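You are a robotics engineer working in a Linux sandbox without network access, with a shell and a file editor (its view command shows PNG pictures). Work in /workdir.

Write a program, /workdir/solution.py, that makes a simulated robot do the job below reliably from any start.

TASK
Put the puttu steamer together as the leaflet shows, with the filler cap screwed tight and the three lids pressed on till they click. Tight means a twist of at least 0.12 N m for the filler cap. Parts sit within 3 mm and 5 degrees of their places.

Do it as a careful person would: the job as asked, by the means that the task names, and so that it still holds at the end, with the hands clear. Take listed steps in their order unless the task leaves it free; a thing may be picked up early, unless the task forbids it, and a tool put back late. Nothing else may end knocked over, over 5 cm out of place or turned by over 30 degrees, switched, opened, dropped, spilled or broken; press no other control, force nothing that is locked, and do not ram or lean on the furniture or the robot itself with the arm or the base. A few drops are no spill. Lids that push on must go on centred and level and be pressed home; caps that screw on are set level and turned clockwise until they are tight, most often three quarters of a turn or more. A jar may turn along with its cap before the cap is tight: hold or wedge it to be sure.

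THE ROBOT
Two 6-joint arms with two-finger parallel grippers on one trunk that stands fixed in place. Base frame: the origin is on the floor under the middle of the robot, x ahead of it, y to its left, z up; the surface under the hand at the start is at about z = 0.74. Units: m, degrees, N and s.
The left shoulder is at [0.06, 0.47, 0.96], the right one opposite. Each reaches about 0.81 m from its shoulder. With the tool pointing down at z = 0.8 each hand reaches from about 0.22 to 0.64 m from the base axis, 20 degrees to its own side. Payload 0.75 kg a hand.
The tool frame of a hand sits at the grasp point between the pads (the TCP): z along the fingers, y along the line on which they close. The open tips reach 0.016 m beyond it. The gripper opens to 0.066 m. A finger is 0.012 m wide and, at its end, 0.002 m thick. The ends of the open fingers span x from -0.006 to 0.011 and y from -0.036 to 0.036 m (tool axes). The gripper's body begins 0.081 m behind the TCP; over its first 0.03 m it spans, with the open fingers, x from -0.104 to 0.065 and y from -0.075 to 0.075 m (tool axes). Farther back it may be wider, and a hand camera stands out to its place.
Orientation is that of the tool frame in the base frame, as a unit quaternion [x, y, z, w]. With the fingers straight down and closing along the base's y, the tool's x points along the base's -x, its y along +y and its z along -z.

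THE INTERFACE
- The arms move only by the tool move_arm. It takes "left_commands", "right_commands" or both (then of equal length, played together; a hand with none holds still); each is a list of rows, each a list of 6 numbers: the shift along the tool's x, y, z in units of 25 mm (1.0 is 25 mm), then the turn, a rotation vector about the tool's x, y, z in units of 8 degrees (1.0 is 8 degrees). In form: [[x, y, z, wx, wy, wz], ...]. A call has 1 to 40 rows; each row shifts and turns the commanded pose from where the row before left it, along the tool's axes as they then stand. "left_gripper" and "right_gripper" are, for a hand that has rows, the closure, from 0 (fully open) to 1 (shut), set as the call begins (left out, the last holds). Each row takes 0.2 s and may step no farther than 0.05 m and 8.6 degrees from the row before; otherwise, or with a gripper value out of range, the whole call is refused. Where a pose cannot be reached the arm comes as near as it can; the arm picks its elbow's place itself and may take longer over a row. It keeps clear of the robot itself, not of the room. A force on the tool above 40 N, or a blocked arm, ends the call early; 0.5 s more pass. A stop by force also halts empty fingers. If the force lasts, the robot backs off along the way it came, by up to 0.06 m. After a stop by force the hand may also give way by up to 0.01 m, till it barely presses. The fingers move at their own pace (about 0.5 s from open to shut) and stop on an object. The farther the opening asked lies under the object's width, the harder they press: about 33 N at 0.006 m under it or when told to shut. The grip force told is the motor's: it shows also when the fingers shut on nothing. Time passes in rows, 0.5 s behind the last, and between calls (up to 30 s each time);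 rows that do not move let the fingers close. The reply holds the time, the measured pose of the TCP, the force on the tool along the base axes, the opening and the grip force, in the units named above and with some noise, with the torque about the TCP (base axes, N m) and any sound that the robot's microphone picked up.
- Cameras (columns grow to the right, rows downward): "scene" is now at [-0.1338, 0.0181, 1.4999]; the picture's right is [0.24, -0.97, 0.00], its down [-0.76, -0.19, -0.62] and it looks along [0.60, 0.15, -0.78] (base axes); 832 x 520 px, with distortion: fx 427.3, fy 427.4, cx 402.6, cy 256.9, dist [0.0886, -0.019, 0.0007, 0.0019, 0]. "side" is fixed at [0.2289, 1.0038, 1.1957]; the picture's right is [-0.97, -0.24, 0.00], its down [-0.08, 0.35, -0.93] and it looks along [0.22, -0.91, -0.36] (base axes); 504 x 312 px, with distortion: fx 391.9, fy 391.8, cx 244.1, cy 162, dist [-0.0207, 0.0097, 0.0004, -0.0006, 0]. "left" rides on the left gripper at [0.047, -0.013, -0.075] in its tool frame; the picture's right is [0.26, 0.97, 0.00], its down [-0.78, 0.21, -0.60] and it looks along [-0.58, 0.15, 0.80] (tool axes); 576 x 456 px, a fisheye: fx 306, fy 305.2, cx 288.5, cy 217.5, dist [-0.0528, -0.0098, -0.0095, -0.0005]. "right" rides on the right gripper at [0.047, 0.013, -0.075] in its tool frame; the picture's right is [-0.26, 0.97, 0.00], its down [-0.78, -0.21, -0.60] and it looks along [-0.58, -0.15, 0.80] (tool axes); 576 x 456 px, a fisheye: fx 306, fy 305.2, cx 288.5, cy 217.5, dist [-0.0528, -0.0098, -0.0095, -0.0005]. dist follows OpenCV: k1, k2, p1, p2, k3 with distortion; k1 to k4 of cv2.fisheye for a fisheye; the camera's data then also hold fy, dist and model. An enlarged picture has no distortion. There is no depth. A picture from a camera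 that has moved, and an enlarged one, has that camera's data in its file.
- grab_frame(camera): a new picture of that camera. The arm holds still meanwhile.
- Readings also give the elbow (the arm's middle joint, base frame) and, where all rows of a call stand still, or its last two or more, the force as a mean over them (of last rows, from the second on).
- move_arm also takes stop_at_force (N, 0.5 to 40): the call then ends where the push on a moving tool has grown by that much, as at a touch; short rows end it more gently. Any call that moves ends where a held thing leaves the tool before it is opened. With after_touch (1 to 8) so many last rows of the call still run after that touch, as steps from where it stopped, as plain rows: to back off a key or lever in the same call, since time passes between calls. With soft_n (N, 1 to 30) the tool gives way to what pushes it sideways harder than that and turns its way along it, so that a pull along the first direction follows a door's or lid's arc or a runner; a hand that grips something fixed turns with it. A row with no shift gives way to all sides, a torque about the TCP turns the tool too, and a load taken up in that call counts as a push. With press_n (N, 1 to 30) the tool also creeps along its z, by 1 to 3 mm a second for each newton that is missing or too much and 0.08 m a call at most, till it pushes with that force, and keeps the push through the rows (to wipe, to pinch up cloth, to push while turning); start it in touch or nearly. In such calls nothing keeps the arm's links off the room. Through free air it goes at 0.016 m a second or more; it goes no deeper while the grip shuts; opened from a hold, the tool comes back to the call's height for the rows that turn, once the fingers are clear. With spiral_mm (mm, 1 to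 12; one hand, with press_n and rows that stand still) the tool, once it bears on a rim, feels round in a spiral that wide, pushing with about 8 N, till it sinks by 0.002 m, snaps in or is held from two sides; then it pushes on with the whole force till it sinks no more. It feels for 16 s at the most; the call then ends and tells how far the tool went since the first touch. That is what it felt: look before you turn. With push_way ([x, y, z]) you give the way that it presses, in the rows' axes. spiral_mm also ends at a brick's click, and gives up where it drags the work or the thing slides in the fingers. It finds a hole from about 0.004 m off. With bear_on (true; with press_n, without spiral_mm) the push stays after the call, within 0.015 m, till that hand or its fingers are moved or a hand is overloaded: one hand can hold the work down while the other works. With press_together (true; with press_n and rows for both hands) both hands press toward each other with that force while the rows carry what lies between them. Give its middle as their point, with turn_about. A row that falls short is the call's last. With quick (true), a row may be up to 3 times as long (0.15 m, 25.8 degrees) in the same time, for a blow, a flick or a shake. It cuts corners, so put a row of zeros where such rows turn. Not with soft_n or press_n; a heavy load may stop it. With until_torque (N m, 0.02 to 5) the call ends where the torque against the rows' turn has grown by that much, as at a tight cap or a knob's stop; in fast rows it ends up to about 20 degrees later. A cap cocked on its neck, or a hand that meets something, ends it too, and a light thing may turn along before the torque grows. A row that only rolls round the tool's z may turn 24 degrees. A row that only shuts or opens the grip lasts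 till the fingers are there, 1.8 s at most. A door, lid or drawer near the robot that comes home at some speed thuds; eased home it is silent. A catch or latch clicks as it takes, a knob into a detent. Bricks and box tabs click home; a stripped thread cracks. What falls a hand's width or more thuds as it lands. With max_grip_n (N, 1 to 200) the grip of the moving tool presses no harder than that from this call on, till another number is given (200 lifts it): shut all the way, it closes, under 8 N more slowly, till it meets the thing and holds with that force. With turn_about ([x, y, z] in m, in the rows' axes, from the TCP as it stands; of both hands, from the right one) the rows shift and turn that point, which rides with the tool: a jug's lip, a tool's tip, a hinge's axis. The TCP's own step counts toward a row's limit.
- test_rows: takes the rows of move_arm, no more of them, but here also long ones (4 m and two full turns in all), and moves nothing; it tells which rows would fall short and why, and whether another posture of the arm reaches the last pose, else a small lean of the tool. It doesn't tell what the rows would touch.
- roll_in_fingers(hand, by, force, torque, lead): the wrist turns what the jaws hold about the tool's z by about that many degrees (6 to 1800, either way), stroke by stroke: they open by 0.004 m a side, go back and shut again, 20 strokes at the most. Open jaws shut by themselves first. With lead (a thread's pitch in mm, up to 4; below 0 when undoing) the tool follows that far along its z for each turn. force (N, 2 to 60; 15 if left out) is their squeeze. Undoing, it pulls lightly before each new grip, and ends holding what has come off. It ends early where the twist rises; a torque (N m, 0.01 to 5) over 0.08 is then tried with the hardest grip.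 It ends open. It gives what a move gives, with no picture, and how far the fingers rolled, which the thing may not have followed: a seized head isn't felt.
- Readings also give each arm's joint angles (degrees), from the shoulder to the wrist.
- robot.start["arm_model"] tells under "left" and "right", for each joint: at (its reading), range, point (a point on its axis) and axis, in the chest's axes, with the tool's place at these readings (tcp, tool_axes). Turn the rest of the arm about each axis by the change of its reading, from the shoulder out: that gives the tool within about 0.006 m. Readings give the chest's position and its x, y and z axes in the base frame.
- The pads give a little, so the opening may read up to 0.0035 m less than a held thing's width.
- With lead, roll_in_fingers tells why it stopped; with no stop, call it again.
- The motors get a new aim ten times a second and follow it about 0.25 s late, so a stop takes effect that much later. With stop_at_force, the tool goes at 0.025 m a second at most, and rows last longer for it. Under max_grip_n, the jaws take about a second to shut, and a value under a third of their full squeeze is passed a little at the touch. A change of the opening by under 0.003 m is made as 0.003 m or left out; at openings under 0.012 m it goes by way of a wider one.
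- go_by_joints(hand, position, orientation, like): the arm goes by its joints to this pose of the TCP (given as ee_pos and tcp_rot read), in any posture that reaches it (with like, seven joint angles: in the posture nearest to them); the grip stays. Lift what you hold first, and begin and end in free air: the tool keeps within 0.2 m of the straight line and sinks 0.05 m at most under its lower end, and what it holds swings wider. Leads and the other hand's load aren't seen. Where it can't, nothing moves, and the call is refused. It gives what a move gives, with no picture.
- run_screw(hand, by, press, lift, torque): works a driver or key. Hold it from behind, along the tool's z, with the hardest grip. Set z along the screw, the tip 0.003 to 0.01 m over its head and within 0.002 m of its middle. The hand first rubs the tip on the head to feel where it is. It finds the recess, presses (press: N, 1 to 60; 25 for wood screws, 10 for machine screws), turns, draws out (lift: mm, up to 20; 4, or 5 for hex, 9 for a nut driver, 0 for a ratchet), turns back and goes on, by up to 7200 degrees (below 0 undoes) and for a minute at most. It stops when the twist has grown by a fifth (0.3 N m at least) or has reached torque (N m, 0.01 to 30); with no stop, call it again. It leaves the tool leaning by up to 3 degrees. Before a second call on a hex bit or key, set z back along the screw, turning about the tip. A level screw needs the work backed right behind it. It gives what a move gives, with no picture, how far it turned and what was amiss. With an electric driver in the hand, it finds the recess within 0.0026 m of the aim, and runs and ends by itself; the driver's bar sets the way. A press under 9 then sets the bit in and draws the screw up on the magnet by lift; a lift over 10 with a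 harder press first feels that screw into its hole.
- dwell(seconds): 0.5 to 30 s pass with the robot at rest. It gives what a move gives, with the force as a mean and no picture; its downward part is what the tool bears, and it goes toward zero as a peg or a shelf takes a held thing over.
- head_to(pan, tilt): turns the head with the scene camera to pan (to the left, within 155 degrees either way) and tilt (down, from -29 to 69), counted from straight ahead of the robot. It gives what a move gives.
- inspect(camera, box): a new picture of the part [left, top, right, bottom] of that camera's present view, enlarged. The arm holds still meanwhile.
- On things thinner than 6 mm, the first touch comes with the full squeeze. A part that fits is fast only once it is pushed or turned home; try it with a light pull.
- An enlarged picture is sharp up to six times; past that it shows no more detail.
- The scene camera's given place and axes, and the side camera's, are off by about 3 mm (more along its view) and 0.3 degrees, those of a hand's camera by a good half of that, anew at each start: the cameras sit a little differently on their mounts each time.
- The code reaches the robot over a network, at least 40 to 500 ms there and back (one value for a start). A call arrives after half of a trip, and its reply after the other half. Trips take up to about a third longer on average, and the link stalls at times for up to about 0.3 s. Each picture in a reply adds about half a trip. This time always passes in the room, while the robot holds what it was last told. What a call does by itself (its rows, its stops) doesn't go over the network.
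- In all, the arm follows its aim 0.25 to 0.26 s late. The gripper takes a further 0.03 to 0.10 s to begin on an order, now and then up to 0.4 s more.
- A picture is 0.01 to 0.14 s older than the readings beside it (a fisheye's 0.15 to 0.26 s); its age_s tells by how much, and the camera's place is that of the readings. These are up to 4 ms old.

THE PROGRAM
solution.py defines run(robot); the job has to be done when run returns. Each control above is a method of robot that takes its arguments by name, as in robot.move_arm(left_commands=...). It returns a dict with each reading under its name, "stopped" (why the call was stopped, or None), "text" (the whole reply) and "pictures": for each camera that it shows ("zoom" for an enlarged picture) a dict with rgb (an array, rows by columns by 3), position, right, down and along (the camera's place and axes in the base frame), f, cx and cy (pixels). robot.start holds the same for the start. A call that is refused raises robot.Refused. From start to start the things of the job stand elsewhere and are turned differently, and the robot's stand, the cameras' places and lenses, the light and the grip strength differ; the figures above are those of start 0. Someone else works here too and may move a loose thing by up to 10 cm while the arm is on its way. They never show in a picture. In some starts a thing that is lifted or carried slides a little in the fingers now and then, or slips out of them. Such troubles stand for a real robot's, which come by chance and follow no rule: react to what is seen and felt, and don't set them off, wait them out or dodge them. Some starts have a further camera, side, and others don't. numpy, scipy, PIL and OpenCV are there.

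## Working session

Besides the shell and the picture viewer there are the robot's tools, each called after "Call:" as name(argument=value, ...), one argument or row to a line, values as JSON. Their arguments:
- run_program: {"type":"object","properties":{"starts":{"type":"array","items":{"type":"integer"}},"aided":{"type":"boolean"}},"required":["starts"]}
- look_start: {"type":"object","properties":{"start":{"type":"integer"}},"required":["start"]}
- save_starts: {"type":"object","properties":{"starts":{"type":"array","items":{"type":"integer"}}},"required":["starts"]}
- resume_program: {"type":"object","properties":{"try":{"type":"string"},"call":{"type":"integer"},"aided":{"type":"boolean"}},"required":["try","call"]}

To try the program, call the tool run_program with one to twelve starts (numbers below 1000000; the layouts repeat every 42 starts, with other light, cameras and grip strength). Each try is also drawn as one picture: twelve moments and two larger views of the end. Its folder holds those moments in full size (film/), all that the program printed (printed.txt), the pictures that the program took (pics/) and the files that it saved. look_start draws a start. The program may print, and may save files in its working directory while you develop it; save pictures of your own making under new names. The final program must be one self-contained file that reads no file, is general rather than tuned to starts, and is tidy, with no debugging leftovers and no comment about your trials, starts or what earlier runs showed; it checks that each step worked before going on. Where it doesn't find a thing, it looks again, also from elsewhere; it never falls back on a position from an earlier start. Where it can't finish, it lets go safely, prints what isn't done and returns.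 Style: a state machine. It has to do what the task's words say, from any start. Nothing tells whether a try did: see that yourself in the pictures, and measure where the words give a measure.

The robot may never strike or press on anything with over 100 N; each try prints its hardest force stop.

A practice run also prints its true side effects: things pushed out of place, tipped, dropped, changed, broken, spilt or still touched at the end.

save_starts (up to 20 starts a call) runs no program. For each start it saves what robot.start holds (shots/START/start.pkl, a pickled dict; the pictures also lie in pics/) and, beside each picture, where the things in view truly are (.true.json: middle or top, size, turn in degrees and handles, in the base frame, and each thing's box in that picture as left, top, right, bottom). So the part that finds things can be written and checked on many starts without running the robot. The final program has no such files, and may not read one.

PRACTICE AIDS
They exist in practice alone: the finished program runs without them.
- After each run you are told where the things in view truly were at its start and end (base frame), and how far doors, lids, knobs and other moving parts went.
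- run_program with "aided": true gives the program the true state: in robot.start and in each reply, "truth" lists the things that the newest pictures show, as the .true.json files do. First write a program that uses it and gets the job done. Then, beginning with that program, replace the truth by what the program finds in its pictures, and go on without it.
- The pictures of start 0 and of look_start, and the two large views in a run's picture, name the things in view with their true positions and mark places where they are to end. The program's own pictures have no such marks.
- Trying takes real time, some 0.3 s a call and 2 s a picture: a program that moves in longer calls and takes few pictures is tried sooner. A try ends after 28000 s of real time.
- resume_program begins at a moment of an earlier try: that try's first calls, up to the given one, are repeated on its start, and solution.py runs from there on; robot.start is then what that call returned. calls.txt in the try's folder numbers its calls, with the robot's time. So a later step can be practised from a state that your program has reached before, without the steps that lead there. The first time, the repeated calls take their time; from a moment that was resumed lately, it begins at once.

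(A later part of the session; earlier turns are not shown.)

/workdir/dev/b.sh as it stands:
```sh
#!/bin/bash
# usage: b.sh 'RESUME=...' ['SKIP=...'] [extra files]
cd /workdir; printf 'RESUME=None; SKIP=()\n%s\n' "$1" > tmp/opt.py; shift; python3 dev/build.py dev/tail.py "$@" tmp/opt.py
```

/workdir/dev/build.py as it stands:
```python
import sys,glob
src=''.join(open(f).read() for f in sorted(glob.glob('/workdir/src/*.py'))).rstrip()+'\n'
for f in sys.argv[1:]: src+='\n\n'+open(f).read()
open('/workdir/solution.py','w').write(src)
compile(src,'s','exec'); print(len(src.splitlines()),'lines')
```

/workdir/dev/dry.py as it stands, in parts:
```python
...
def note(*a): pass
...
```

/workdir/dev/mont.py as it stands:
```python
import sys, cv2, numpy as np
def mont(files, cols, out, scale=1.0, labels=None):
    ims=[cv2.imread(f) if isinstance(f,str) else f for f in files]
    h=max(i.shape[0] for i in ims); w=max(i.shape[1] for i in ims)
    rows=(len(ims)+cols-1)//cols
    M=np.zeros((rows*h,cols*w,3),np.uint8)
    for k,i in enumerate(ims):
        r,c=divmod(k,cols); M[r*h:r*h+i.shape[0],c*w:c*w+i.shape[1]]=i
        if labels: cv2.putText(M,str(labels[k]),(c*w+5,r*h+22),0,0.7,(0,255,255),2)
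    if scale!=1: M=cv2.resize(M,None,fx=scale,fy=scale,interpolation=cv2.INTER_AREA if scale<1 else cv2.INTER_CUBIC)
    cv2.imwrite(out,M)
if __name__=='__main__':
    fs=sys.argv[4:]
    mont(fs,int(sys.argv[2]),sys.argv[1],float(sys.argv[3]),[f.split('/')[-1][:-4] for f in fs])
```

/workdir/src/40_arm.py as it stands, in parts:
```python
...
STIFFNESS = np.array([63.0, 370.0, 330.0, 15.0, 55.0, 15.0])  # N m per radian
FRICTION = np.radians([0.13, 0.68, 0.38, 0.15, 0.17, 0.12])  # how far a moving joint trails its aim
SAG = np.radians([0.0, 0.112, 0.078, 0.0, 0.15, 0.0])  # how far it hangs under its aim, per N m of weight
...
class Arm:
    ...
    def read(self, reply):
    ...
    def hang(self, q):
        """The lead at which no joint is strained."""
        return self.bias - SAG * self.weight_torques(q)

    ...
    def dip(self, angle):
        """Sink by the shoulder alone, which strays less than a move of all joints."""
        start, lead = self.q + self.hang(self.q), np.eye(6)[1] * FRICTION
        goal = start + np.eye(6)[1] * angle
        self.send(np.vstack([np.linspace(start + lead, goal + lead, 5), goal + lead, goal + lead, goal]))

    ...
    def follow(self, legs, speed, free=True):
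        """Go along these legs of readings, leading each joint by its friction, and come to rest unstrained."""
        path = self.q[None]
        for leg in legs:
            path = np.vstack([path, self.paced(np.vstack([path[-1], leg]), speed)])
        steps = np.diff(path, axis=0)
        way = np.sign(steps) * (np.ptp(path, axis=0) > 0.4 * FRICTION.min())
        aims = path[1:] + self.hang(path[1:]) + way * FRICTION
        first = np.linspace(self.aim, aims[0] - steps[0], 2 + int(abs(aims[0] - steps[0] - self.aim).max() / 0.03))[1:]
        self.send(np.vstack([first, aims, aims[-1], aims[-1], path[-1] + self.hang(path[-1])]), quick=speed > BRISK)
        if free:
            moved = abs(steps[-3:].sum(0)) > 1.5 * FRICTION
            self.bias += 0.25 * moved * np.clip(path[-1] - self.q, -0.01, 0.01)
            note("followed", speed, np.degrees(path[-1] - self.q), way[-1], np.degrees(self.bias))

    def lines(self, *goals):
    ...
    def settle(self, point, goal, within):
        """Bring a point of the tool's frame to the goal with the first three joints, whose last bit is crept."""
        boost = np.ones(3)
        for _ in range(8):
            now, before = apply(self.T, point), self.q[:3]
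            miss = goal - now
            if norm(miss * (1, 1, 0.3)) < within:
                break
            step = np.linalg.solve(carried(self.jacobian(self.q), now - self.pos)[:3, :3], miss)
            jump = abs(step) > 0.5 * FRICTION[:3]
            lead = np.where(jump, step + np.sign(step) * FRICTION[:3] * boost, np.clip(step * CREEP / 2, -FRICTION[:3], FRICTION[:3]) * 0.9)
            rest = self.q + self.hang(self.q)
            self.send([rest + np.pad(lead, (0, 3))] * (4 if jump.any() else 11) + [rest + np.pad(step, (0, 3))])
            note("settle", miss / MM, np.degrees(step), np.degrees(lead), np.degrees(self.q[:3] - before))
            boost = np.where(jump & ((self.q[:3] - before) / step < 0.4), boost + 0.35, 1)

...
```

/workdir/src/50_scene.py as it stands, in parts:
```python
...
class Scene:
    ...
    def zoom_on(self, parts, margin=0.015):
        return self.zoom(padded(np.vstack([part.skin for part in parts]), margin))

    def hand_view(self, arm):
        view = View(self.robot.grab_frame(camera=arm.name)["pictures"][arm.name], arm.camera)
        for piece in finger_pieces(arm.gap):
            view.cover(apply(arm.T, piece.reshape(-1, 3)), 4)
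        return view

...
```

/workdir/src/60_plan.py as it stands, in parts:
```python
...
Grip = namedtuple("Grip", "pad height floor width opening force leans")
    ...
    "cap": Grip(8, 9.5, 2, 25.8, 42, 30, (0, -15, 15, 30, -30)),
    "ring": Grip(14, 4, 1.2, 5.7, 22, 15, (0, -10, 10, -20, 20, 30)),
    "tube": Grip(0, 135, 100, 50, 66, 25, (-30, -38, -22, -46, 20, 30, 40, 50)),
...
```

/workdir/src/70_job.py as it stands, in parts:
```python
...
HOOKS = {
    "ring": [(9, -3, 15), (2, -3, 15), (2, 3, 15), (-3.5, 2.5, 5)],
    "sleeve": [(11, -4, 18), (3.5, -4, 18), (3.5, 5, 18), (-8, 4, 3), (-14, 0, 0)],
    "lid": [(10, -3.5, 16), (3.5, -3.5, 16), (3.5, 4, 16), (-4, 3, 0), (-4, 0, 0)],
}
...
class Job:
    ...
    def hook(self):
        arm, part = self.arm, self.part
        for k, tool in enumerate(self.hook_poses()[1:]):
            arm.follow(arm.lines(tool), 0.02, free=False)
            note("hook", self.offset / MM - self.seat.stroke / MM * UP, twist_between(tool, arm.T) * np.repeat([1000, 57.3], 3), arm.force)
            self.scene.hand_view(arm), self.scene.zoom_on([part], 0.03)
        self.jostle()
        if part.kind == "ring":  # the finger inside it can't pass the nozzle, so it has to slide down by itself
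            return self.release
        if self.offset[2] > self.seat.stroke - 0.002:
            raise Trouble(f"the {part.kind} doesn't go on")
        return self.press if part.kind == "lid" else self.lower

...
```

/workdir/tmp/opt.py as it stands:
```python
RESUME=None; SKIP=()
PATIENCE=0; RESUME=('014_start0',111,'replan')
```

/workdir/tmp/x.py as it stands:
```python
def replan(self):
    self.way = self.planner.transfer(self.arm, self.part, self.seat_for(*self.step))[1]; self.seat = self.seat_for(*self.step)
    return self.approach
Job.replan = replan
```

View /workdir/tmp/m.png

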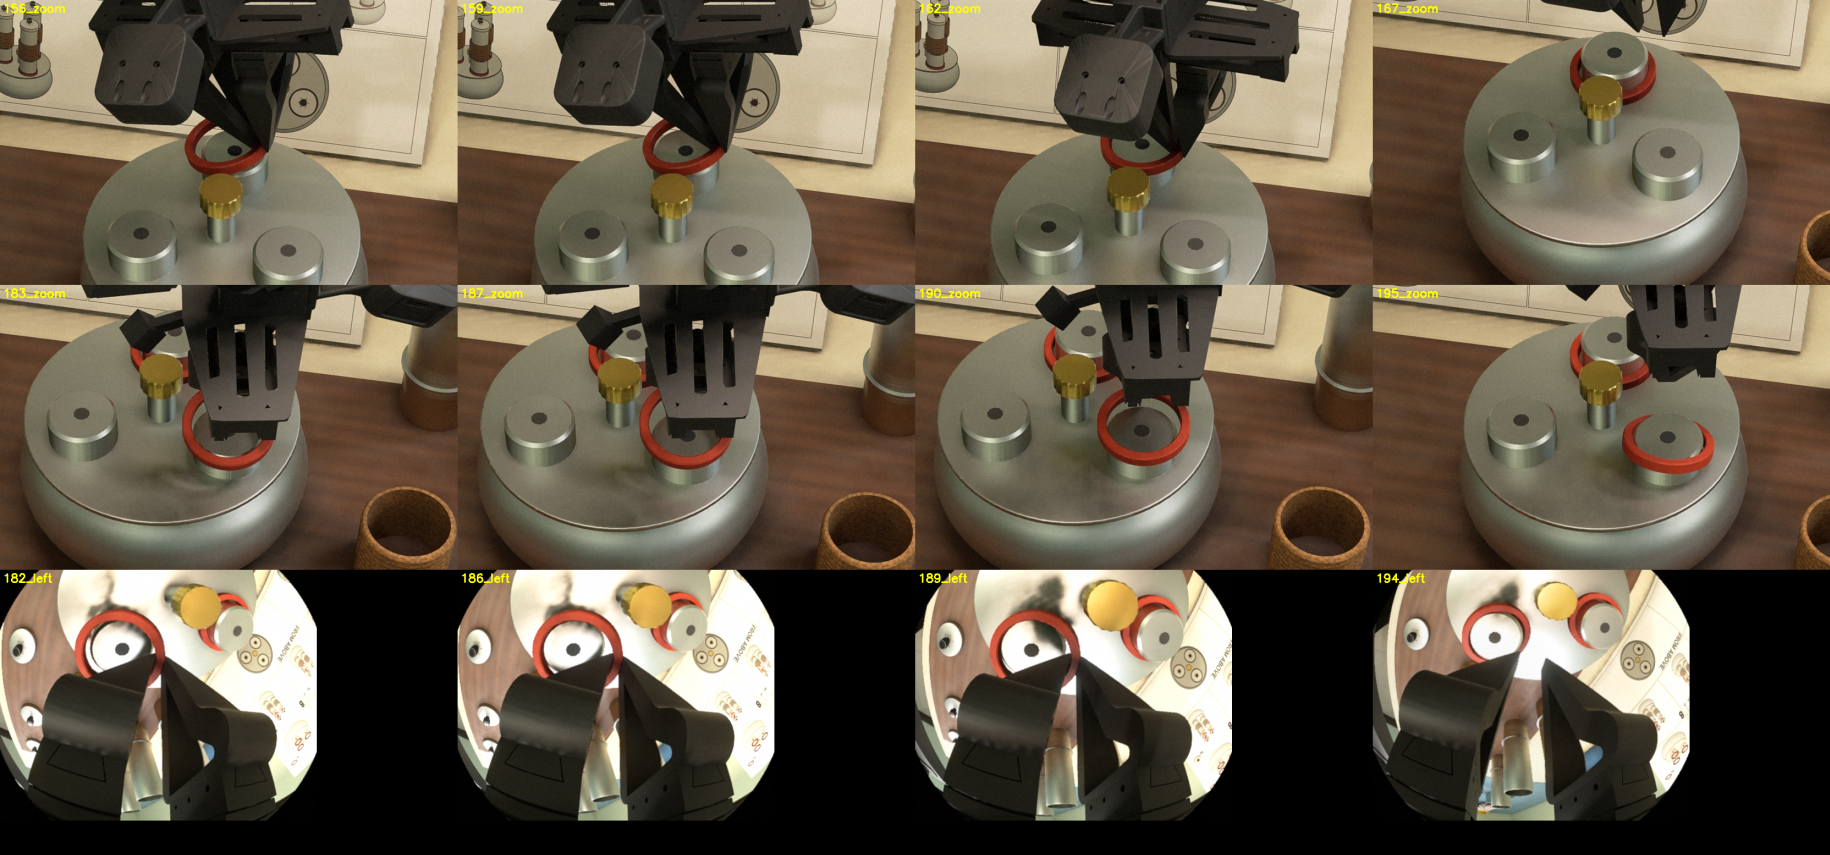

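```bash
cd /workdir; cat > dev/ed.py <<'E'
def sub(f,a,b,n=1):
    import glob
    f=glob.glob(f'/workdir/src/{f}*')[0]
    s=open(f).read(); assert s.count(a)>=1,(f,a); open(f,'w').write(s.replace(a,b,n))
E
python3 - <<'E'
exec(open('dev/ed.py').read())
sub('40','FRICTION = np.radians([0.13, 0.68, 0.38, 0.15, 0.17, 0.12])  # how far a moving joint trails its aim',
 'FRICTION = np.radians([0.13, 0.68, 0.38, 0.15, 0.28, 0.12])  # how far a moving joint trails its aim\nSTICKING = np.radians([0.03, 0.42, 0.1, 0.05, 0.1, 0.05])  # and how much farther one that barely moves')
sub('40','''        aims = path[1:] + self.hang(path[1:]) + way * FRICTION
''','''        aims = path[1:] + self.hang(path[1:]) + way * (FRICTION + STICKING * np.exp(-abs(steps) / 0.006))
''')
sub('40','''        if free:
            moved =''','''        note("followed", speed, free, *np.degrees([path[-1], path[-1] - self.q, steps.sum(0), steps[-1], aims[-1] - self.q, self.bias]))
        if free:
            moved =''')
sub('40','''            note("followed", speed, np.degrees(path[-1] - self.q), way[-1], np.degrees(self.bias))
''','')
sub('40','step + np.sign(step) * FRICTION[:3] * boost','step + np.sign(step) * (FRICTION + 0.8 * STICKING)[:3] * boost')
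sub('40','boost + 0.35, 1)','boost + 0.25, 1)')
sub('40','start, lead = self.q + self.hang(self.q), np.eye(6)[1] * FRICTION','start, lead = self.q + self.hang(self.q), np.eye(6)[1] * (FRICTION + 0.6 * STICKING)')
sub('70','''    "ring": [(9, -3, 15), (2, -3, 15), (2, 3, 15), (-3.5, 2.5, 5)],
    "sleeve": [(11, -4, 18), (3.5, -4, 18), (3.5, 5, 18), (-8, 4, 3), (-14, 0, 0)],
    "lid": [(10, -3.5, 16), (3.5, -3.5, 16), (3.5, 4, 16), (-4, 3, 0), (-4, 0, 0)],''',
'''    "ring": [(14, -4.5, 22), (1, -4.5, 22), (1, 2, 22), (-3.5, 2.5, 5)],
    "sleeve": [(16, -5, 22), (4.5, -5, 22), (4.5, 4, 22), (-8, 4, 3), (-14, 0, 0)],
    "lid": [(16, -5, 22), (4.5, -5, 22), (4.5, 3, 22), (-4, 3, 0), (-4, 0, 0)],''')
sub('70','''            self.scene.hand_view(arm), self.scene.zoom_on([part], 0.03)
''','''            part.kind == "ring" or (self.scene.hand_view(arm), self.scene.zoom_on([part], 0.03))
''')
E
dev/b.sh "PATIENCE=0; RESUME=('014_start0',111,'replan')" tmp/x.py
```

```text
1671 lines
```

Call:
resume_program(
  try="014_start0",
  call=111,
)

```text
start 0: the program ran to its end; ended at 379 s after 57 calls; force stops 0; side effects: none; picture: runs/020_start0/film.png
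truly, at the start (base frame, m): puttu pot middle [0.442, 0.128, 0.794], turned 90.0 degrees; nozzle plate middle [0.467, 0.346, 0.774], turned -75.0 degrees; sealing ring middle [0.294, 0.418, 0.755], turned 90.0 degrees; puttu tube middle [0.553, -0.045, 0.827], turned -80.0 degrees; coir sleeve middle [0.407, -0.032, 0.777], turned 90.0 degrees; stemmed sieve middle [0.538, 0.524, 0.814], turned -74.0 degrees; sealing ring middle [0.306, 0.328, 0.755], turned 175.0 degrees; puttu tube middle [0.517, -0.127, 0.827], turned 90.0 degrees; coir sleeve middle [0.426, -0.13, 0.777], turned -176.0 degrees; stemmed sieve middle [0.444, 0.538, 0.814], turned 5.0 degrees; sealing ring middle [0.294, 0.238, 0.755], turned 90.0 degrees; puttu tube middle [0.53, -0.276, 0.827], turned 45.0 degrees; coir sleeve middle [0.428, -0.265, 0.777], turned -129.0 degrees; stemmed sieve middle [0.301, 0.5, 0.814], turned 70.0 degrees; filler cap middle [0.286, 0.167, 0.759], turned 113.0 degrees; tube lid middle [0.287, 0.014, 0.765], turned 64.0 degrees
truly, at the end (base frame, m): puttu pot middle [0.437, 0.132, 0.794], turned 87.0 degrees; nozzle plate middle [0.436, 0.133, 0.852], turned -90.0 degrees; sealing ring middle [0.489, 0.133, 0.843], turned 40.0 degrees; puttu tube middle [0.553, -0.045, 0.827], turned -80.0 degrees; coir sleeve middle [0.407, -0.032, 0.777], turned 90.0 degrees; stemmed sieve middle [0.538, 0.524, 0.814], turned -74.0 degrees; sealing ring middle [0.411, 0.088, 0.843], turned 164.0 degrees; puttu tube middle [0.517, -0.127, 0.827], turned 90.0 degrees; coir sleeve middle [0.426, -0.13, 0.777], turned -177.0 degrees; stemmed sieve middle [0.444, 0.538, 0.814], turned 5.0 degrees; sealing ring middle [0.41, 0.176, 0.855], turned 84.0 degrees; puttu tube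 middle [0.53, -0.276, 0.827], turned 45.0 degrees; coir sleeve middle [0.428, -0.265, 0.777], turned -129.0 degrees; stemmed sieve middle [0.301, 0.5, 0.814], turned 70.0 degrees; filler cap middle [0.436, 0.133, 0.873], turned -157.0 degrees; tube lid middle [0.287, 0.014, 0.765], turned 64.0 degrees
check: the ring is not seen in its place
todo [('ring', 2)] 13 wall 251
```

```bash
cd /workdir; cut -c1-190 runs/020_start0/log.txt | grep -v "followed\|state\|plans"; cd runs/020_start0/pics; ls *.png | tail -5;  python3 /workdir/dev/mont.py /workdir/tmp/m.png 2 0.8 $(ls *.png | tail -4)
```

```text
 113  252.1 look True 0 0.90/228 ring 0.91/198 u 1.5 low:
 115  258.2 settle [ 1.12 -0.9   0.75] [-0.11 -0.11 -0.12] [-0.27 -0.61 -0.34] [-0.26 -0.1   0.01]
 116  260.1 settle [1.22 0.16 0.35] [ 0.12 -0.01 -0.13] [ 0.27 -0.11 -0.34] [ 0.   -0.01 -0.05]
 117  262.7 grasp ring 0.0054 [-0.92  0.23 -0.18  0.05  0.34 -0.03]
 118  265.4 way 1.0966 [-42.24  58.92  39.05   3.64  81.57 150.67] 0.0204
 121  270.4 look True 0 0.89/720 ring 0.82/163 plate 0.92/124 | 0.95/1045 ring 1.00/74 plate 0.94/762 u 1.9 low:
 121  270.4 seen [-0.92 -0.05 41.99] [ 0.15 -0.73 42.46] 0.7287
 123  277.7 settle [-1.39 -1.07  1.45] [-0.17 -0.25  0.16] [-0.33 -0.61  0.34] [-0.1  -0.03  0.06]
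 124  280.4 hook [ 0.41  4.85 -0.76] [-0.31  0.35 -1.79  0.18  0.23 -0.16] [-2.7  0.6 -1.3]
 125  282.7 hook [ 0.63 -0.24 -1.01] [ 0.99  1.66 -2.06  0.2   0.06  0.05] [-2.4  1.6 -2.7]
 126  285.9 hook [ 0.58 -2.   -0.75] [ 0.97  0.49  2.74 -0.06 -0.26  0.13] [ 3.5 -4.4  1. ]
 131  290.9 look True 0 0.92/767 ring 0.95/123 plate 0.89/182 | 0.92/1280 ring 0.90/158 plate 0.94/874 u 1.8 low:
 131  290.9 CHECK ring [ 0.63  0.94 -0.91] 0.6533
 133  297.4 look True 0 0.91/229 ring 0.92/192 u 1.1 low:
 135  303.9 settle [ 1.95 -0.93  0.75] [ 0.02 -0.01 -0.27] [ 0.05 -0.08 -0.73] [ 0.03 -0.02 -0.35]
 136  306.7 grasp ring 0.0054 [ 0.87 -0.74  0.27 -0.    0.13 -0.3 ]
 137  309.5 way 1.0048 [-47.02  53.64  48.82   3.44  76.9   36.41] 0.0204
 140  314.2 look True 0 0.90/854 ring 0.84/163 plate 0.92/321 | 0.93/1320 ring 0.96/261 plate 0.92/713 u 2.5 low:
 140  314.2 seen [-0.49 -0.49 40.97] [-0.48 -0.26 41.44] 0.4311
 142  322.4 hook [-4.29 -0.95  0.02] [ 0.17 -0.1  -0.99 -0.14  0.02  0.11] [ 3.5 -5.6 -0.5]
 143  324.7 hook [-0.26  0.31  0.76] [-2.16 -0.02 -0.29  0.04  0.17  0.23] [ 1.  -1.9 -0.1]
 144  328.1 hook [ 1.7  -0.39 -1.81] [-0.84 -0.84  1.79 -0.21 -0.28 -0.2 ] [ 3.  -3.3  0.8]
 149  333.2 look True 0 0.91/889 ring 0.90/158 plate 0.92/376 | 0.92/1256 ring 0.92/225 plate 0.91/688 u 1.5 low:
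 149  333.2 CHECK ring [ 0.65 -0.16 -0.62] 0.4322
 151  339.6 look True 0 0.96/194 ring 0.96/194 u 0.4 low:
 153  347.1 settle [ 0.93 -0.94  0.74] [-0.01 -0.07 -0.14] [-0.02 -0.61 -0.34] [-0.01 -0.07 -0.03]
 154  349.6 grasp ring 0.0051 [-0.82 -0.37 -0.13 -0.05  0.01 -0.13]
 155  352.4 way 0.9914 [-39.24  34.98  81.58   3.57  62.63 -36.27] 0.0204
 158  356.3 look True 0 0.88/776 ring 0.82/163 plate 0.87/284 | 0.92/1638 ring 0.95/236 plate 0.91/762 u 2.2 low:
 158  356.3 seen [-1.53  1.75 37.71] [-3.59  1.97 38.78] 0.54
 160  364.1 settle [ 1.67 -0.12 -1.55] [ 0.14  0.39 -0.37] [ 0.3   1.4  -0.83] [ 0.24  0.55 -0.29]
 161  366.8 hook [ 0.98 -4.03 -1.23] [ 1.01  0.45 -2.2   0.11  0.1   0.04] [ 4.2 -3.6 -0.7]
 162  369.1 hook [ 0.44 -0.16 -0.17] [ 0.37 -1.98 -1.27 -0.36 -0.18  0.13] [ 2.  -2.7 -0.7]
 163  372.2 hook [ 0.42  0.8  -2.95] [ 0.35 -1.58  0.42 -0.33 -0.16  0.09] [ 1.7 -2.9  1. ]
 168  377.4 look False 0 0.81/808 ring 0.58/159 plate 0.81/328 | 0.85/1629 ring 0.49/225 plate 0.92/760 u 4.6 low:ring 0.53/384
 168  377.4 look False 1 0.80/808 ring 0.57/160 plate 0.80/328 | 0.86/1629 ring 0.51/226 plate 0.91/760 u 2.9 low:ring 0.53/386
 168  377.4 look False 3 0.81/709 ring 0.41/75 plate 0.81/313 | 0.87/1540 ring 0.52/142 plate 0.91/756 u 2.6 low:ring 0.48/217
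 168  377.4 TROUBLE the ring is not seen in its place
186_left.png
193_left.png
194_zoom.png
204_left.png
205_zoom.png
```

View /workdir/tmp/m.png

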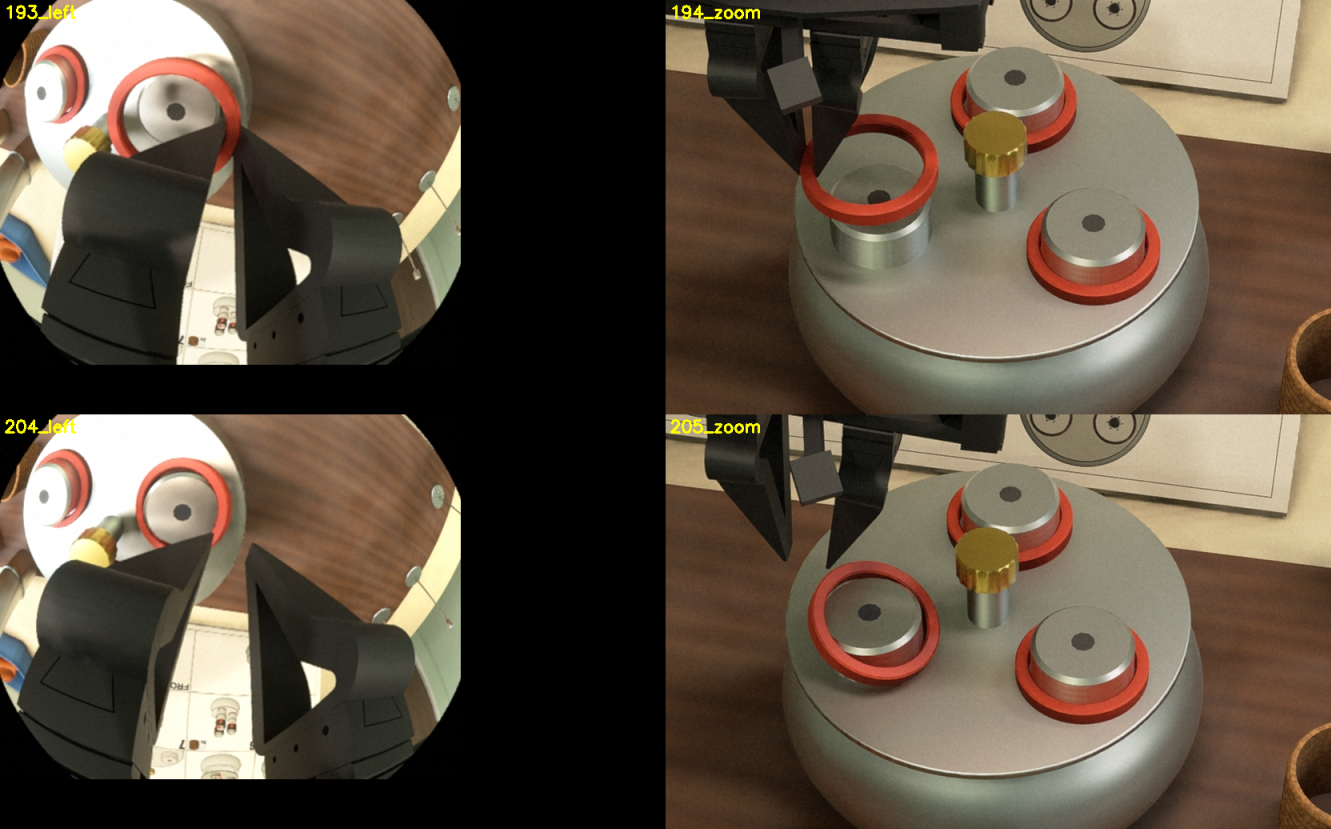

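```bash
cd /workdir; python3 - <<'E'
exec(open('dev/ed.py').read())
sub('70','(1, -4.5, 22), (1, 2, 22), (-3.5, 2.5, 5)]','(2, -4.5, 22), (2, 1, 22), (-7, 1.8, 0)]')
sub('60','Grip(14, 4, 1.2, 5.7, 22, 15,','Grip(14, 5, 1.2, 5.7, 22, 15,')
E
dev/b.sh "PATIENCE=0; RESUME=('014_start0',111,'replan')" tmp/x.py
```

```text
1671 lines
```

Call:
resume_program(
  try="014_start0",
  call=111,
)

```text
start 0: the program ran to its end; ended at 496 s after 102 calls; force stops 0; side effects: pu tube is still touched; picture: runs/021_start0/film.png
truly, at the start (base frame, m): puttu pot middle [0.442, 0.128, 0.794], turned 90.0 degrees; nozzle plate middle [0.467, 0.346, 0.774], turned -75.0 degrees; sealing ring middle [0.294, 0.418, 0.755], turned 90.0 degrees; puttu tube middle [0.553, -0.045, 0.827], turned -80.0 degrees; coir sleeve middle [0.407, -0.032, 0.777], turned 90.0 degrees; stemmed sieve middle [0.538, 0.524, 0.814], turned -74.0 degrees; sealing ring middle [0.306, 0.328, 0.755], turned 175.0 degrees; puttu tube middle [0.517, -0.127, 0.827], turned 90.0 degrees; coir sleeve middle [0.426, -0.13, 0.777], turned -176.0 degrees; stemmed sieve middle [0.444, 0.538, 0.814], turned 5.0 degrees; sealing ring middle [0.294, 0.238, 0.755], turned 90.0 degrees; puttu tube middle [0.53, -0.276, 0.827], turned 45.0 degrees; coir sleeve middle [0.428, -0.265, 0.777], turned -129.0 degrees; stemmed sieve middle [0.301, 0.5, 0.814], turned 70.0 degrees; filler cap middle [0.286, 0.167, 0.759], turned 113.0 degrees; tube lid middle [0.287, 0.014, 0.765], turned 64.0 degrees
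truly, at the end (base frame, m): puttu pot middle [0.44, 0.13, 0.794], turned 88.0 degrees; nozzle plate middle [0.441, 0.129, 0.852], turned -86.0 degrees; sealing ring middle [0.493, 0.133, 0.843], turned 40.0 degrees; puttu tube middle [0.492, 0.133, 0.922], turned -66.0 degrees; coir sleeve middle [0.407, -0.032, 0.777], turned 90.0 degrees; stemmed sieve middle [0.538, 0.524, 0.814], turned -74.0 degrees; sealing ring middle [0.418, 0.083, 0.852], turned 161.0 degrees; puttu tube middle [0.421, 0.082, 0.935], turned 142.0 degrees; coir sleeve middle [0.426, -0.13, 0.777], turned -177.0 degrees; stemmed sieve middle [0.444, 0.538, 0.814], turned 5.0 degrees; sealing ring middle [0.412, 0.172, 0.843], turned 81.0 degrees; puttu tube middle [0.53, -0.276, 0.827], turned 45.0 degrees; coir sleeve middle [0.428, -0.265, 0.777], turned -129.0 degrees; stemmed sieve middle [0.301, 0.5, 0.814], turned 70.0 degrees; filler cap middle [0.441, 0.129, 0.873], turned -153.0 degrees; tube lid middle [0.287, 0.014, 0.765], turned 64.0 degrees
enter: the tube doesn't go in
todo [('tube', 1)] 11 wall 403
```

```bash
cd /workdir; cut -c1-190 runs/021_start0/log.txt | grep -v "followed\|state .*\(carry\|align\|enter\|lower\|release\|check\|grasp\|approach\|hook\)\|settle"
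```

```text
 111    0.0 state replan [('ring', 0)] left cpu 0 wall 0
 113  251.7 look True 0 0.91/227 ring 0.93/196 u 1.5 low:
 116  260.4 grasp ring 0.0054 [-0.24 -0.    0.19  0.15  0.33 -0.  ]
 117  263.3 way 1.1081 [-42.26  58.94  38.74   3.74  81.84 150.61] 0.0204
 120  268.1 look True 0 0.89/726 ring 0.80/164 plate 0.88/121 | 0.92/1086 ring 1.00/86 plate 0.92/769 u 2.1 low:
 120  268.1 seen [-0.36  2.   41.9 ] [ 0.81  1.46 43.14] 1.035
 122  276.2 hook [0.38 5.34 0.59] [-0.34  0.77 -1.47  0.33  0.26 -0.17] [-1.5  0.9 -3.4]
 123  278.5 hook [ 0.08  0.56 -0.49] [ 0.25  1.49 -2.52  0.18  0.16 -0.2 ] [ 1.5 -0.1 -1.3]
 124  282.0 hook [-0.29 -0.75 -2.35] [-0.03  1.03  4.63 -0.03 -0.21  0.07] [-9.9  8.7 -2.2]
 129  287.1 look True 0 0.91/730 ring 0.93/121 plate 0.91/194 | 0.90/1237 ring 0.90/142 plate 0.91/833 u 2.7 low:
 129  287.1 CHECK ring [ 1.28  0.51 -1.06] 0.5645
 129  287.1 state choose [('ring', 1)] left cpu 4 wall 74
 129  287.1 plans [(1.0, 'left', array([0.3 , 0.33, 0.75]), 0)]
 131  293.8 look True 0 0.94/225 ring 0.95/193 u 0.9 low:
 134  304.0 grasp ring 0.0054 [-1.01  0.61 -0.9   0.27  0.33 -0.45]
 135  306.7 way 1.0057 [-46.63  53.67  48.8    3.54  77.19  35.28] 0.0204
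 138  312.1 look True 0 0.86/849 ring 0.81/163 plate 0.91/318 | 0.93/1303 ring 0.97/259 plate 0.93/695 u 2.6 low:
 138  312.1 seen [-0.95  0.07 39.1 ] [-1.12  2.28 40.19] 0.6139
 140  320.2 hook [-4.31 -1.23  1.06] [ 0.2  -0.55 -0.96  0.11  0.1  -0.04] [ 3.2 -5.  -1. ]
 141  322.6 hook [ 0.32 -0.48  0.82] [-0.58 -0.69 -1.21  0.03  0.11  0.04] [ 3.  -5.1 -0.2]
 142  326.1 hook [ 2.27 -0.66 -2.7 ] [ 0.44 -0.98  4.45 -0.26 -0.39 -0.27] [ 5.3 -5.4  6.3]
 147  331.2 look False 0 0.78/912 ring 0.45/160 plate 0.83/377 | 0.86/1333 ring 0.59/225 plate 0.92/736 u 5.8 low:ring 0.53/385
 147  331.2 look False 1 0.78/928 ring 0.41/160 plate 0.84/377 | 0.85/1332 ring 0.57/225 plate 0.92/734 u 5.3 low:ring 0.50/385
 147  331.2 look True 3 0.78/917 ring 0.43/161 plate 0.84/371 | 0.87/1314 ring 0.65/231 plate 0.93/733 u 5.1 low:ring 0.56/392
 147  331.2 CHECK ring [-0.55  0.47  1.89] 2.8409
 147  331.2 state choose [('ring', 2)] left cpu 13 wall 154
 147  331.2 plans [(1.0, 'left', array([0.29, 0.24, 0.75]), 0)]
 149  342.3 look True 0 0.97/205 ring 0.98/197 u 1.2 low:
 151  349.4 grasp ring 0.0051 [-0.34  0.31 -0.31  0.16 -0.04 -0.06]
 152  352.1 way 0.9971 [-39.4   35.14  81.21   3.83  62.72 -39.29] 0.0204
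 155  356.1 look True 0 0.75/798 ring 0.85/164 plate 0.80/275 | 0.88/1639 ring 0.94/232 plate 0.92/756 u 4.3 low:ring 0.60/380
 155  356.1 seen [-0.04 -0.4  38.13] [-0.75 -0.41 38.91] 0.2263
 157  365.3 hook [ 0.51 -4.77  0.39] [ 0.44 -0.17 -1.64 -0.15 -0.18 -0.04] [ 1.6 -2.4 -1.6]
 158  367.6 hook [-0.04  0.13  1.52] [-0.05 -0.86 -0.48 -0.03 -0.17 -0.12] [ 0.9 -1.2 -1.5]
 159  371.1 hook [ 0.3  -0.62 -1.01] [ 0.35 -2.3   5.88 -0.29 -0.54 -0.16] [-0.5  1.4  6. ]
 164  376.4 look True 0 0.80/852 ring 0.90/162 plate 0.85/334 | 0.86/1645 ring 0.92/225 plate 0.91/785 u 2.6 low:ring 0.58/379
 164  376.4 CHECK ring [ 0.19 -0.01  0.01] 0.427
 164  376.4 state choose [('tube', 0)] left cpu 17 wall 220
 164  376.4 plans [(3.3, 'left', array([ 0.55, -0.05,  0.75]), -46)]
 166  382.7 look True 0 0.86/585 tube 1.00/62 u 3.2 low:pot 0.57/58
 168  388.9 grasp tube 0.049 [-0.48  0.21  1.06  0.   -0.   -0.31]
 169  391.7 way 1.1599 [ -36.58   25.02   88.31  -16.95   21.6  -150.43] 0.0
 172  395.9 look True 0 0.82/918 tube 0.94/51 plate 0.77/275 | 0.88/1321 tube 0.94/165 plate 0.95/445 u 4.2 low:pot 0.44/84
 172  395.9 seen [ 0.5   0.69 27.9 ] [ 0.31 -0.19 28.29] 0.1395
 174  403.0 enter 13.4 [-1.97 -0.11  5.12] [ 0.2 -0.3 -1.8]
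 175  405.4 lower -2.0 [ 2.64 -3.86  0.64] [ 5.9 -3.8  1.9]
 179  409.0 look True 0 0.81/1038 tube 0.99/56 plate 0.78/345 | 0.85/1195 tube 0.94/151 plate 0.94/409 u 3.3 low:pot 0.35/121
 179  409.0 CHECK tube [-0.08  0.34 -0.03] 0.5632
 179  409.0 state choose [('tube', 1)] left cpu 20 wall 271
 179  409.0 plans [(3.0, 'right', array([ 0.52, -0.13,  0.75]), -30)]
 182  421.3 look True 0 0.85/918 tube 0.98/47 u 3.5 low:pot 0.56/48,ring 0.51/81
 185  429.3 grasp tube 0.0493 [-1.14  0.39  0.98  0.01 -0.02  0.37]
 186  432.0 way 0.5187 [ 52.09  31.43  90.93  25.73  32.95 134.28] 0.0
 189  436.8 look True 0 0.92/296 tube 0.94/36 | 0.89/841 tube 0.95/262 u 2.4 low:
 189  436.8 seen [-2.02 -0.74 20.27] [-1.6  -0.29 20.62] 0.2668
 191  443.8 lower -2.0 [0.4  0.61 0.54] [ 0.6 -0.8  1.4]
 193  447.6 state choose [('tube', 1)] right cpu 23 wall 319
 193  447.6 plans [(0.8, 'left', array([ 0.33, -0.05,  0.75]), -30)]
 196  457.6 look True 0 0.95/531 tube 1.00/46 u 3.0 low:
 198  463.6 grasp tube 0.0496 [ 0.81  0.88 -0.19  0.05 -0.05  0.1 ]
 199  466.4 way 0.6112 [ -46.91   27.01   78.66   -3.3    44.18 -163.37] 0.0
 202  470.5 look True 0 0.86/788 tube 1.00/37 plate 0.76/177 | 0.85/1270 tube 0.95/185 plate 0.95/358 u 2.1 low:pot 0.34/129
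 202  470.5 seen [ 2.27  0.6  31.79] [ 1.53 -0.03 32.44] 0.428
 212  493.3 enter 13.4 [ 2.63  1.02 14.17] [-1.1  1.8  1.6]
 213  495.9 enter 13.4 [ 3.02  0.5  13.99] [-0.5  0.4  0.6]
 213  495.9 TROUBLE the tube doesn't go in
 213  495.9 state review [('tube', 1)] left cpu 25 wall 403
```

View /workdir/runs/021_start0/film.png

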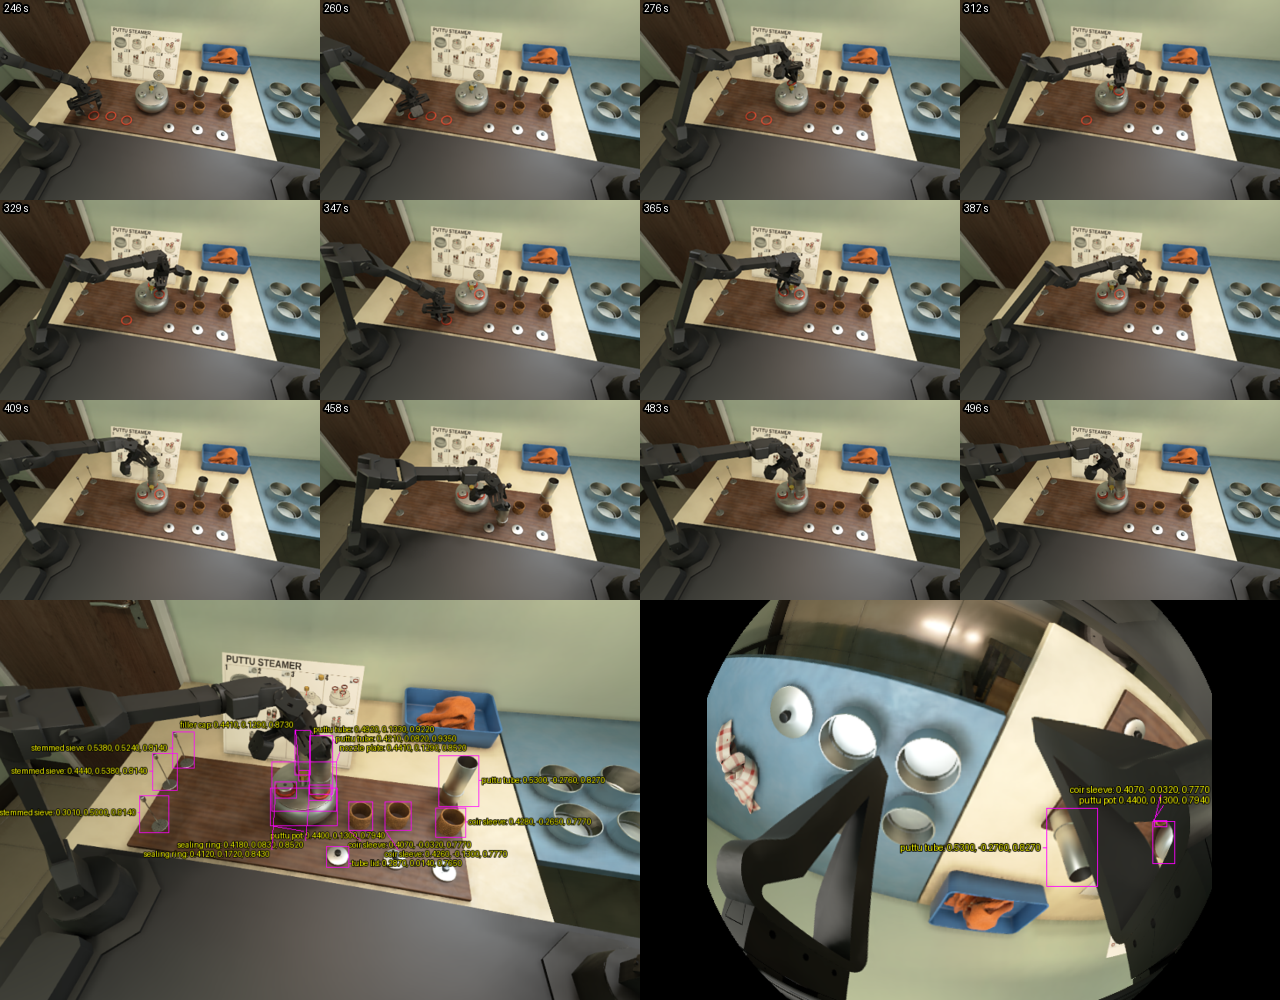

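```bash
cd /workdir; python3 dev/mont.py tmp/m.png 2 0.85 runs/021_start0/ov/0138_1a.jpg runs/021_start0/ov/0147_1a.jpg runs/021_start0/ov/0147_0a.jpg runs/021_start0/ov/0164_1a.jpg; grep settle runs/021_start0/log.txt | tail -12
```

```text
 115  257.8 settle [ 2.01 -1.45  0.66] [-0.17 -0.   -0.29] [-0.32 -0.01 -0.75] [-0.06 -0.03 -0.32]
 133  301.4 settle [ 1.47 -0.51  1.56] [ 0.05 -0.25 -0.09] [ 0.11 -0.61 -0.34] [ 0.07 -0.07 -0.07]
 184  427.4 settle [0.94 1.47 0.56] [ 0.07  0.17 -0.35] [ 0.22  0.61 -0.81] [ 0.13 -0.03 -0.23]
 204  477.4 settle [-2.95 -1.49  0.97] [-0.34 -0.26  0.21] [-0.49 -0.61  0.67] [-0.   -0.07  0.2 ]
 205  479.3 settle [-2.27 -2.38  1.74] [-0.35 -0.2   0.02] [-0.55 -0.61  0.17] [-0.09 -0.03 -0.03]
 206  481.2 settle [-1.75 -3.03  1.63] [-0.36 -0.07 -0.14] [-0.59 -0.61 -0.34] [-0.07 -0.05  0.  ]
 207  483.1 settle [-1.19 -3.03  1.32] [-0.32  0.03 -0.23] [-0.59  0.26 -0.69] [-0.18  0.01 -0.12]
 208  485.1 settle [-0.21 -2.55  1.01] [-0.2   0.11 -0.3 ] [-0.36  0.61 -0.76] [-0.03 -0.01  0.01]
 209  487.0 settle [-0.51 -2.21  0.8 ] [-0.2   0.08 -0.22] [-0.39  0.61 -0.79] [-0.06  0.03 -0.11]
 210  488.9 settle [-0.86 -1.63  0.36] [-0.19  0.04 -0.11] [-0.42  0.41 -0.34] [-0.04  0.   -0.02]
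 211  490.8 settle [-0.78 -1.35  0.27] [-0.16  0.03 -0.08] [-0.43  0.3  -0.34] [-0.03 -0.03  0.03]
```

View /workdir/tmp/m.png

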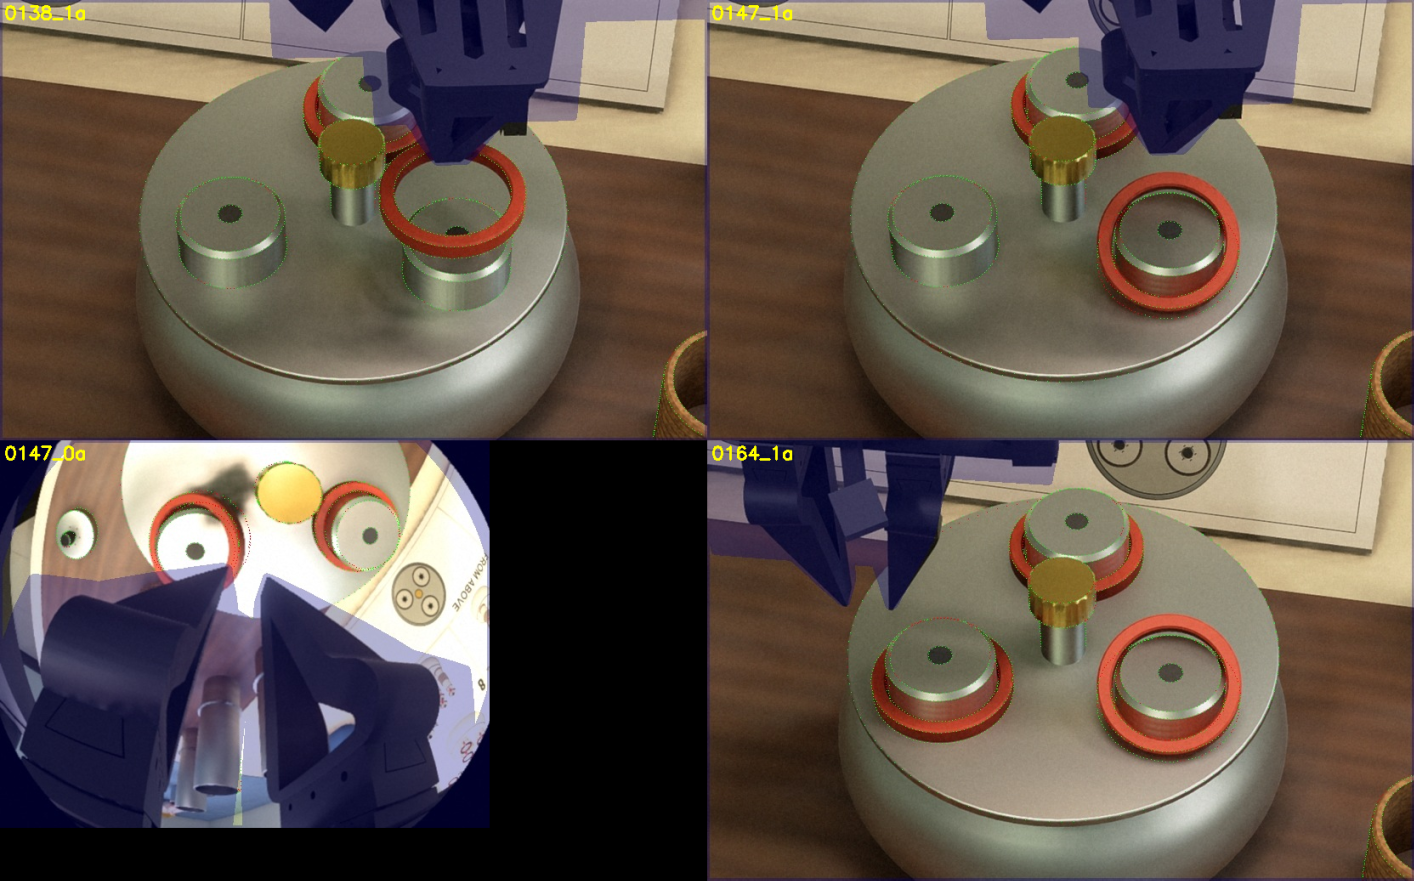

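```bash
cd /workdir; for r in 015 016 017; do echo == $r; grep -v "followed\|settle\|state" runs/${r}_start0/log.txt | cut -c1-150 | head -24; ls runs/${r}_start0/pics/*.png | xargs -n1 basename | tr '\n' ' '; done; cat tmp/x_ring.py
```

```text
== 015
 115  256.7 grasp ring 0.0541 [-0.12 -0.17  0.06 -0.1   0.41 -0.3 ]
 116  259.4 way 0.7895 [-39.68  57.48  45.78   3.44  76.37 -36.47] 0.0
 119  264.3 look False 0 0.73/808 ring 0.32/258 plate 0.96/335 | 0.74/1270 ring 0.13/233 plate 0.89/836 u 2.9 low:ring 0.23/491
 119  264.3 look False 1 0.72/807 ring 0.28/256 plate 0.97/336 | 0.74/1276 ring 0.14/235 plate 0.89/840 u 2.7 low:ring 0.21/491
 119  264.3 look False 3 0.74/806 ring 0.33/255 plate 0.96/336 | 0.74/1277 ring 0.15/237 plate 0.89/839 u 2.3 low:ring 0.24/492
 119  264.3 TROUBLE the ring is not seen in the hand
140_left.png 148_left.png 149_zoom.png == 016
 117  260.1 closed 4 0.052 0.9 [0.56 0.2  0.16]
 119  263.4 up 0.052 0.1
 122  268.0 STOPPED stopped in row 1 (left hand): the force on the tool passed its limit at 45 N (the readings are from after the stop); the commanded
 122  268.0 TROUBLE the left arm was stopped: stopped in row 1 (left hand): the force on the tool passed its limit at 45 N (the readings are from afte
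141_left.png 149_left.png 151_left.png == 017
 115  254.7 closed 8 0.0479 0.8 [-0.81  0.4   0.11]
 117  258.1 up 0.0479 0.0
 121  262.4 look True 0 0.95/613 ring 0.96/244 u 1.9 low:
 124  269.6 closed 13 0.0432 0.8 [-0.51  0.02  0.18]
 126  272.9 up 0.0432 0.9
 130  277.2 look True 0 0.96/629 ring 0.97/245 u 2.7 low:
 133  285.1 closed 4 0.052 1.2 [ 1.73  0.1  -0.57]
 135  288.4 up 0.052 0.0
 139  292.6 look True 0 0.96/604 ring 0.97/245 u 1.5 low:
141_left.png 146_left.png 148_left.png 152_left.png 156_left.png 158_left.png 162_left.png 166_left.png 168_left.png 172_left.png def grasp(self):
    arm, part = self.arm, self.part
    for sq, dz in ((8, .0005), (13, .0005), (4, -.002)):
        tool = part.T @ pose(rot=spin(2, self.way.yaw)) @ inverse(hold_for(part.kind, self.way.lean))
        arm.follow(arm.lines(shifted(tool, HOVER * UP), shifted(tool, dz * UP)), 0.04, False)
        arm.settle(np.zeros(3), tool[:3, 3]+dz*UP, 0.0015)
        arm.open_to((56-sq)*MM); arm.pause(2); note('closed', sq, arm.gap, ROBOT.last['left_grasp_force'], twist_between(tool, arm.T)[:3]/MM)
        self.scene.hand_view(arm)
        try: self.rise(0.015, 0.02)
        except Trouble: arm.take_over()
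        note('up', arm.gap, ROBOT.last['left_grasp_force'])
        self.scene.hand_view(arm)
        arm.open_to(OPEN); self.rise(0.022); part.loosen(spread((2,2,.1),.05)); self.scene.look([part], arm, False)
Job.grasp = grasp
```

```bash
cd /workdir/runs/017_start0/pics; python3 - <<'E'
import cv2,numpy as np,sys
sys.path.insert(0,'/workdir/dev')
from mont import mont
n=[146,148,156,158,166,168]
mont([cv2.imread(f'{k}_left.png')[20:300,100:480] for k in n],2,'/workdir/tmp/m.png',1.5,['sq8','sq8 up','sq13','sq13 up','sq4','sq4 up'])
E
```

```text
(no output)
```

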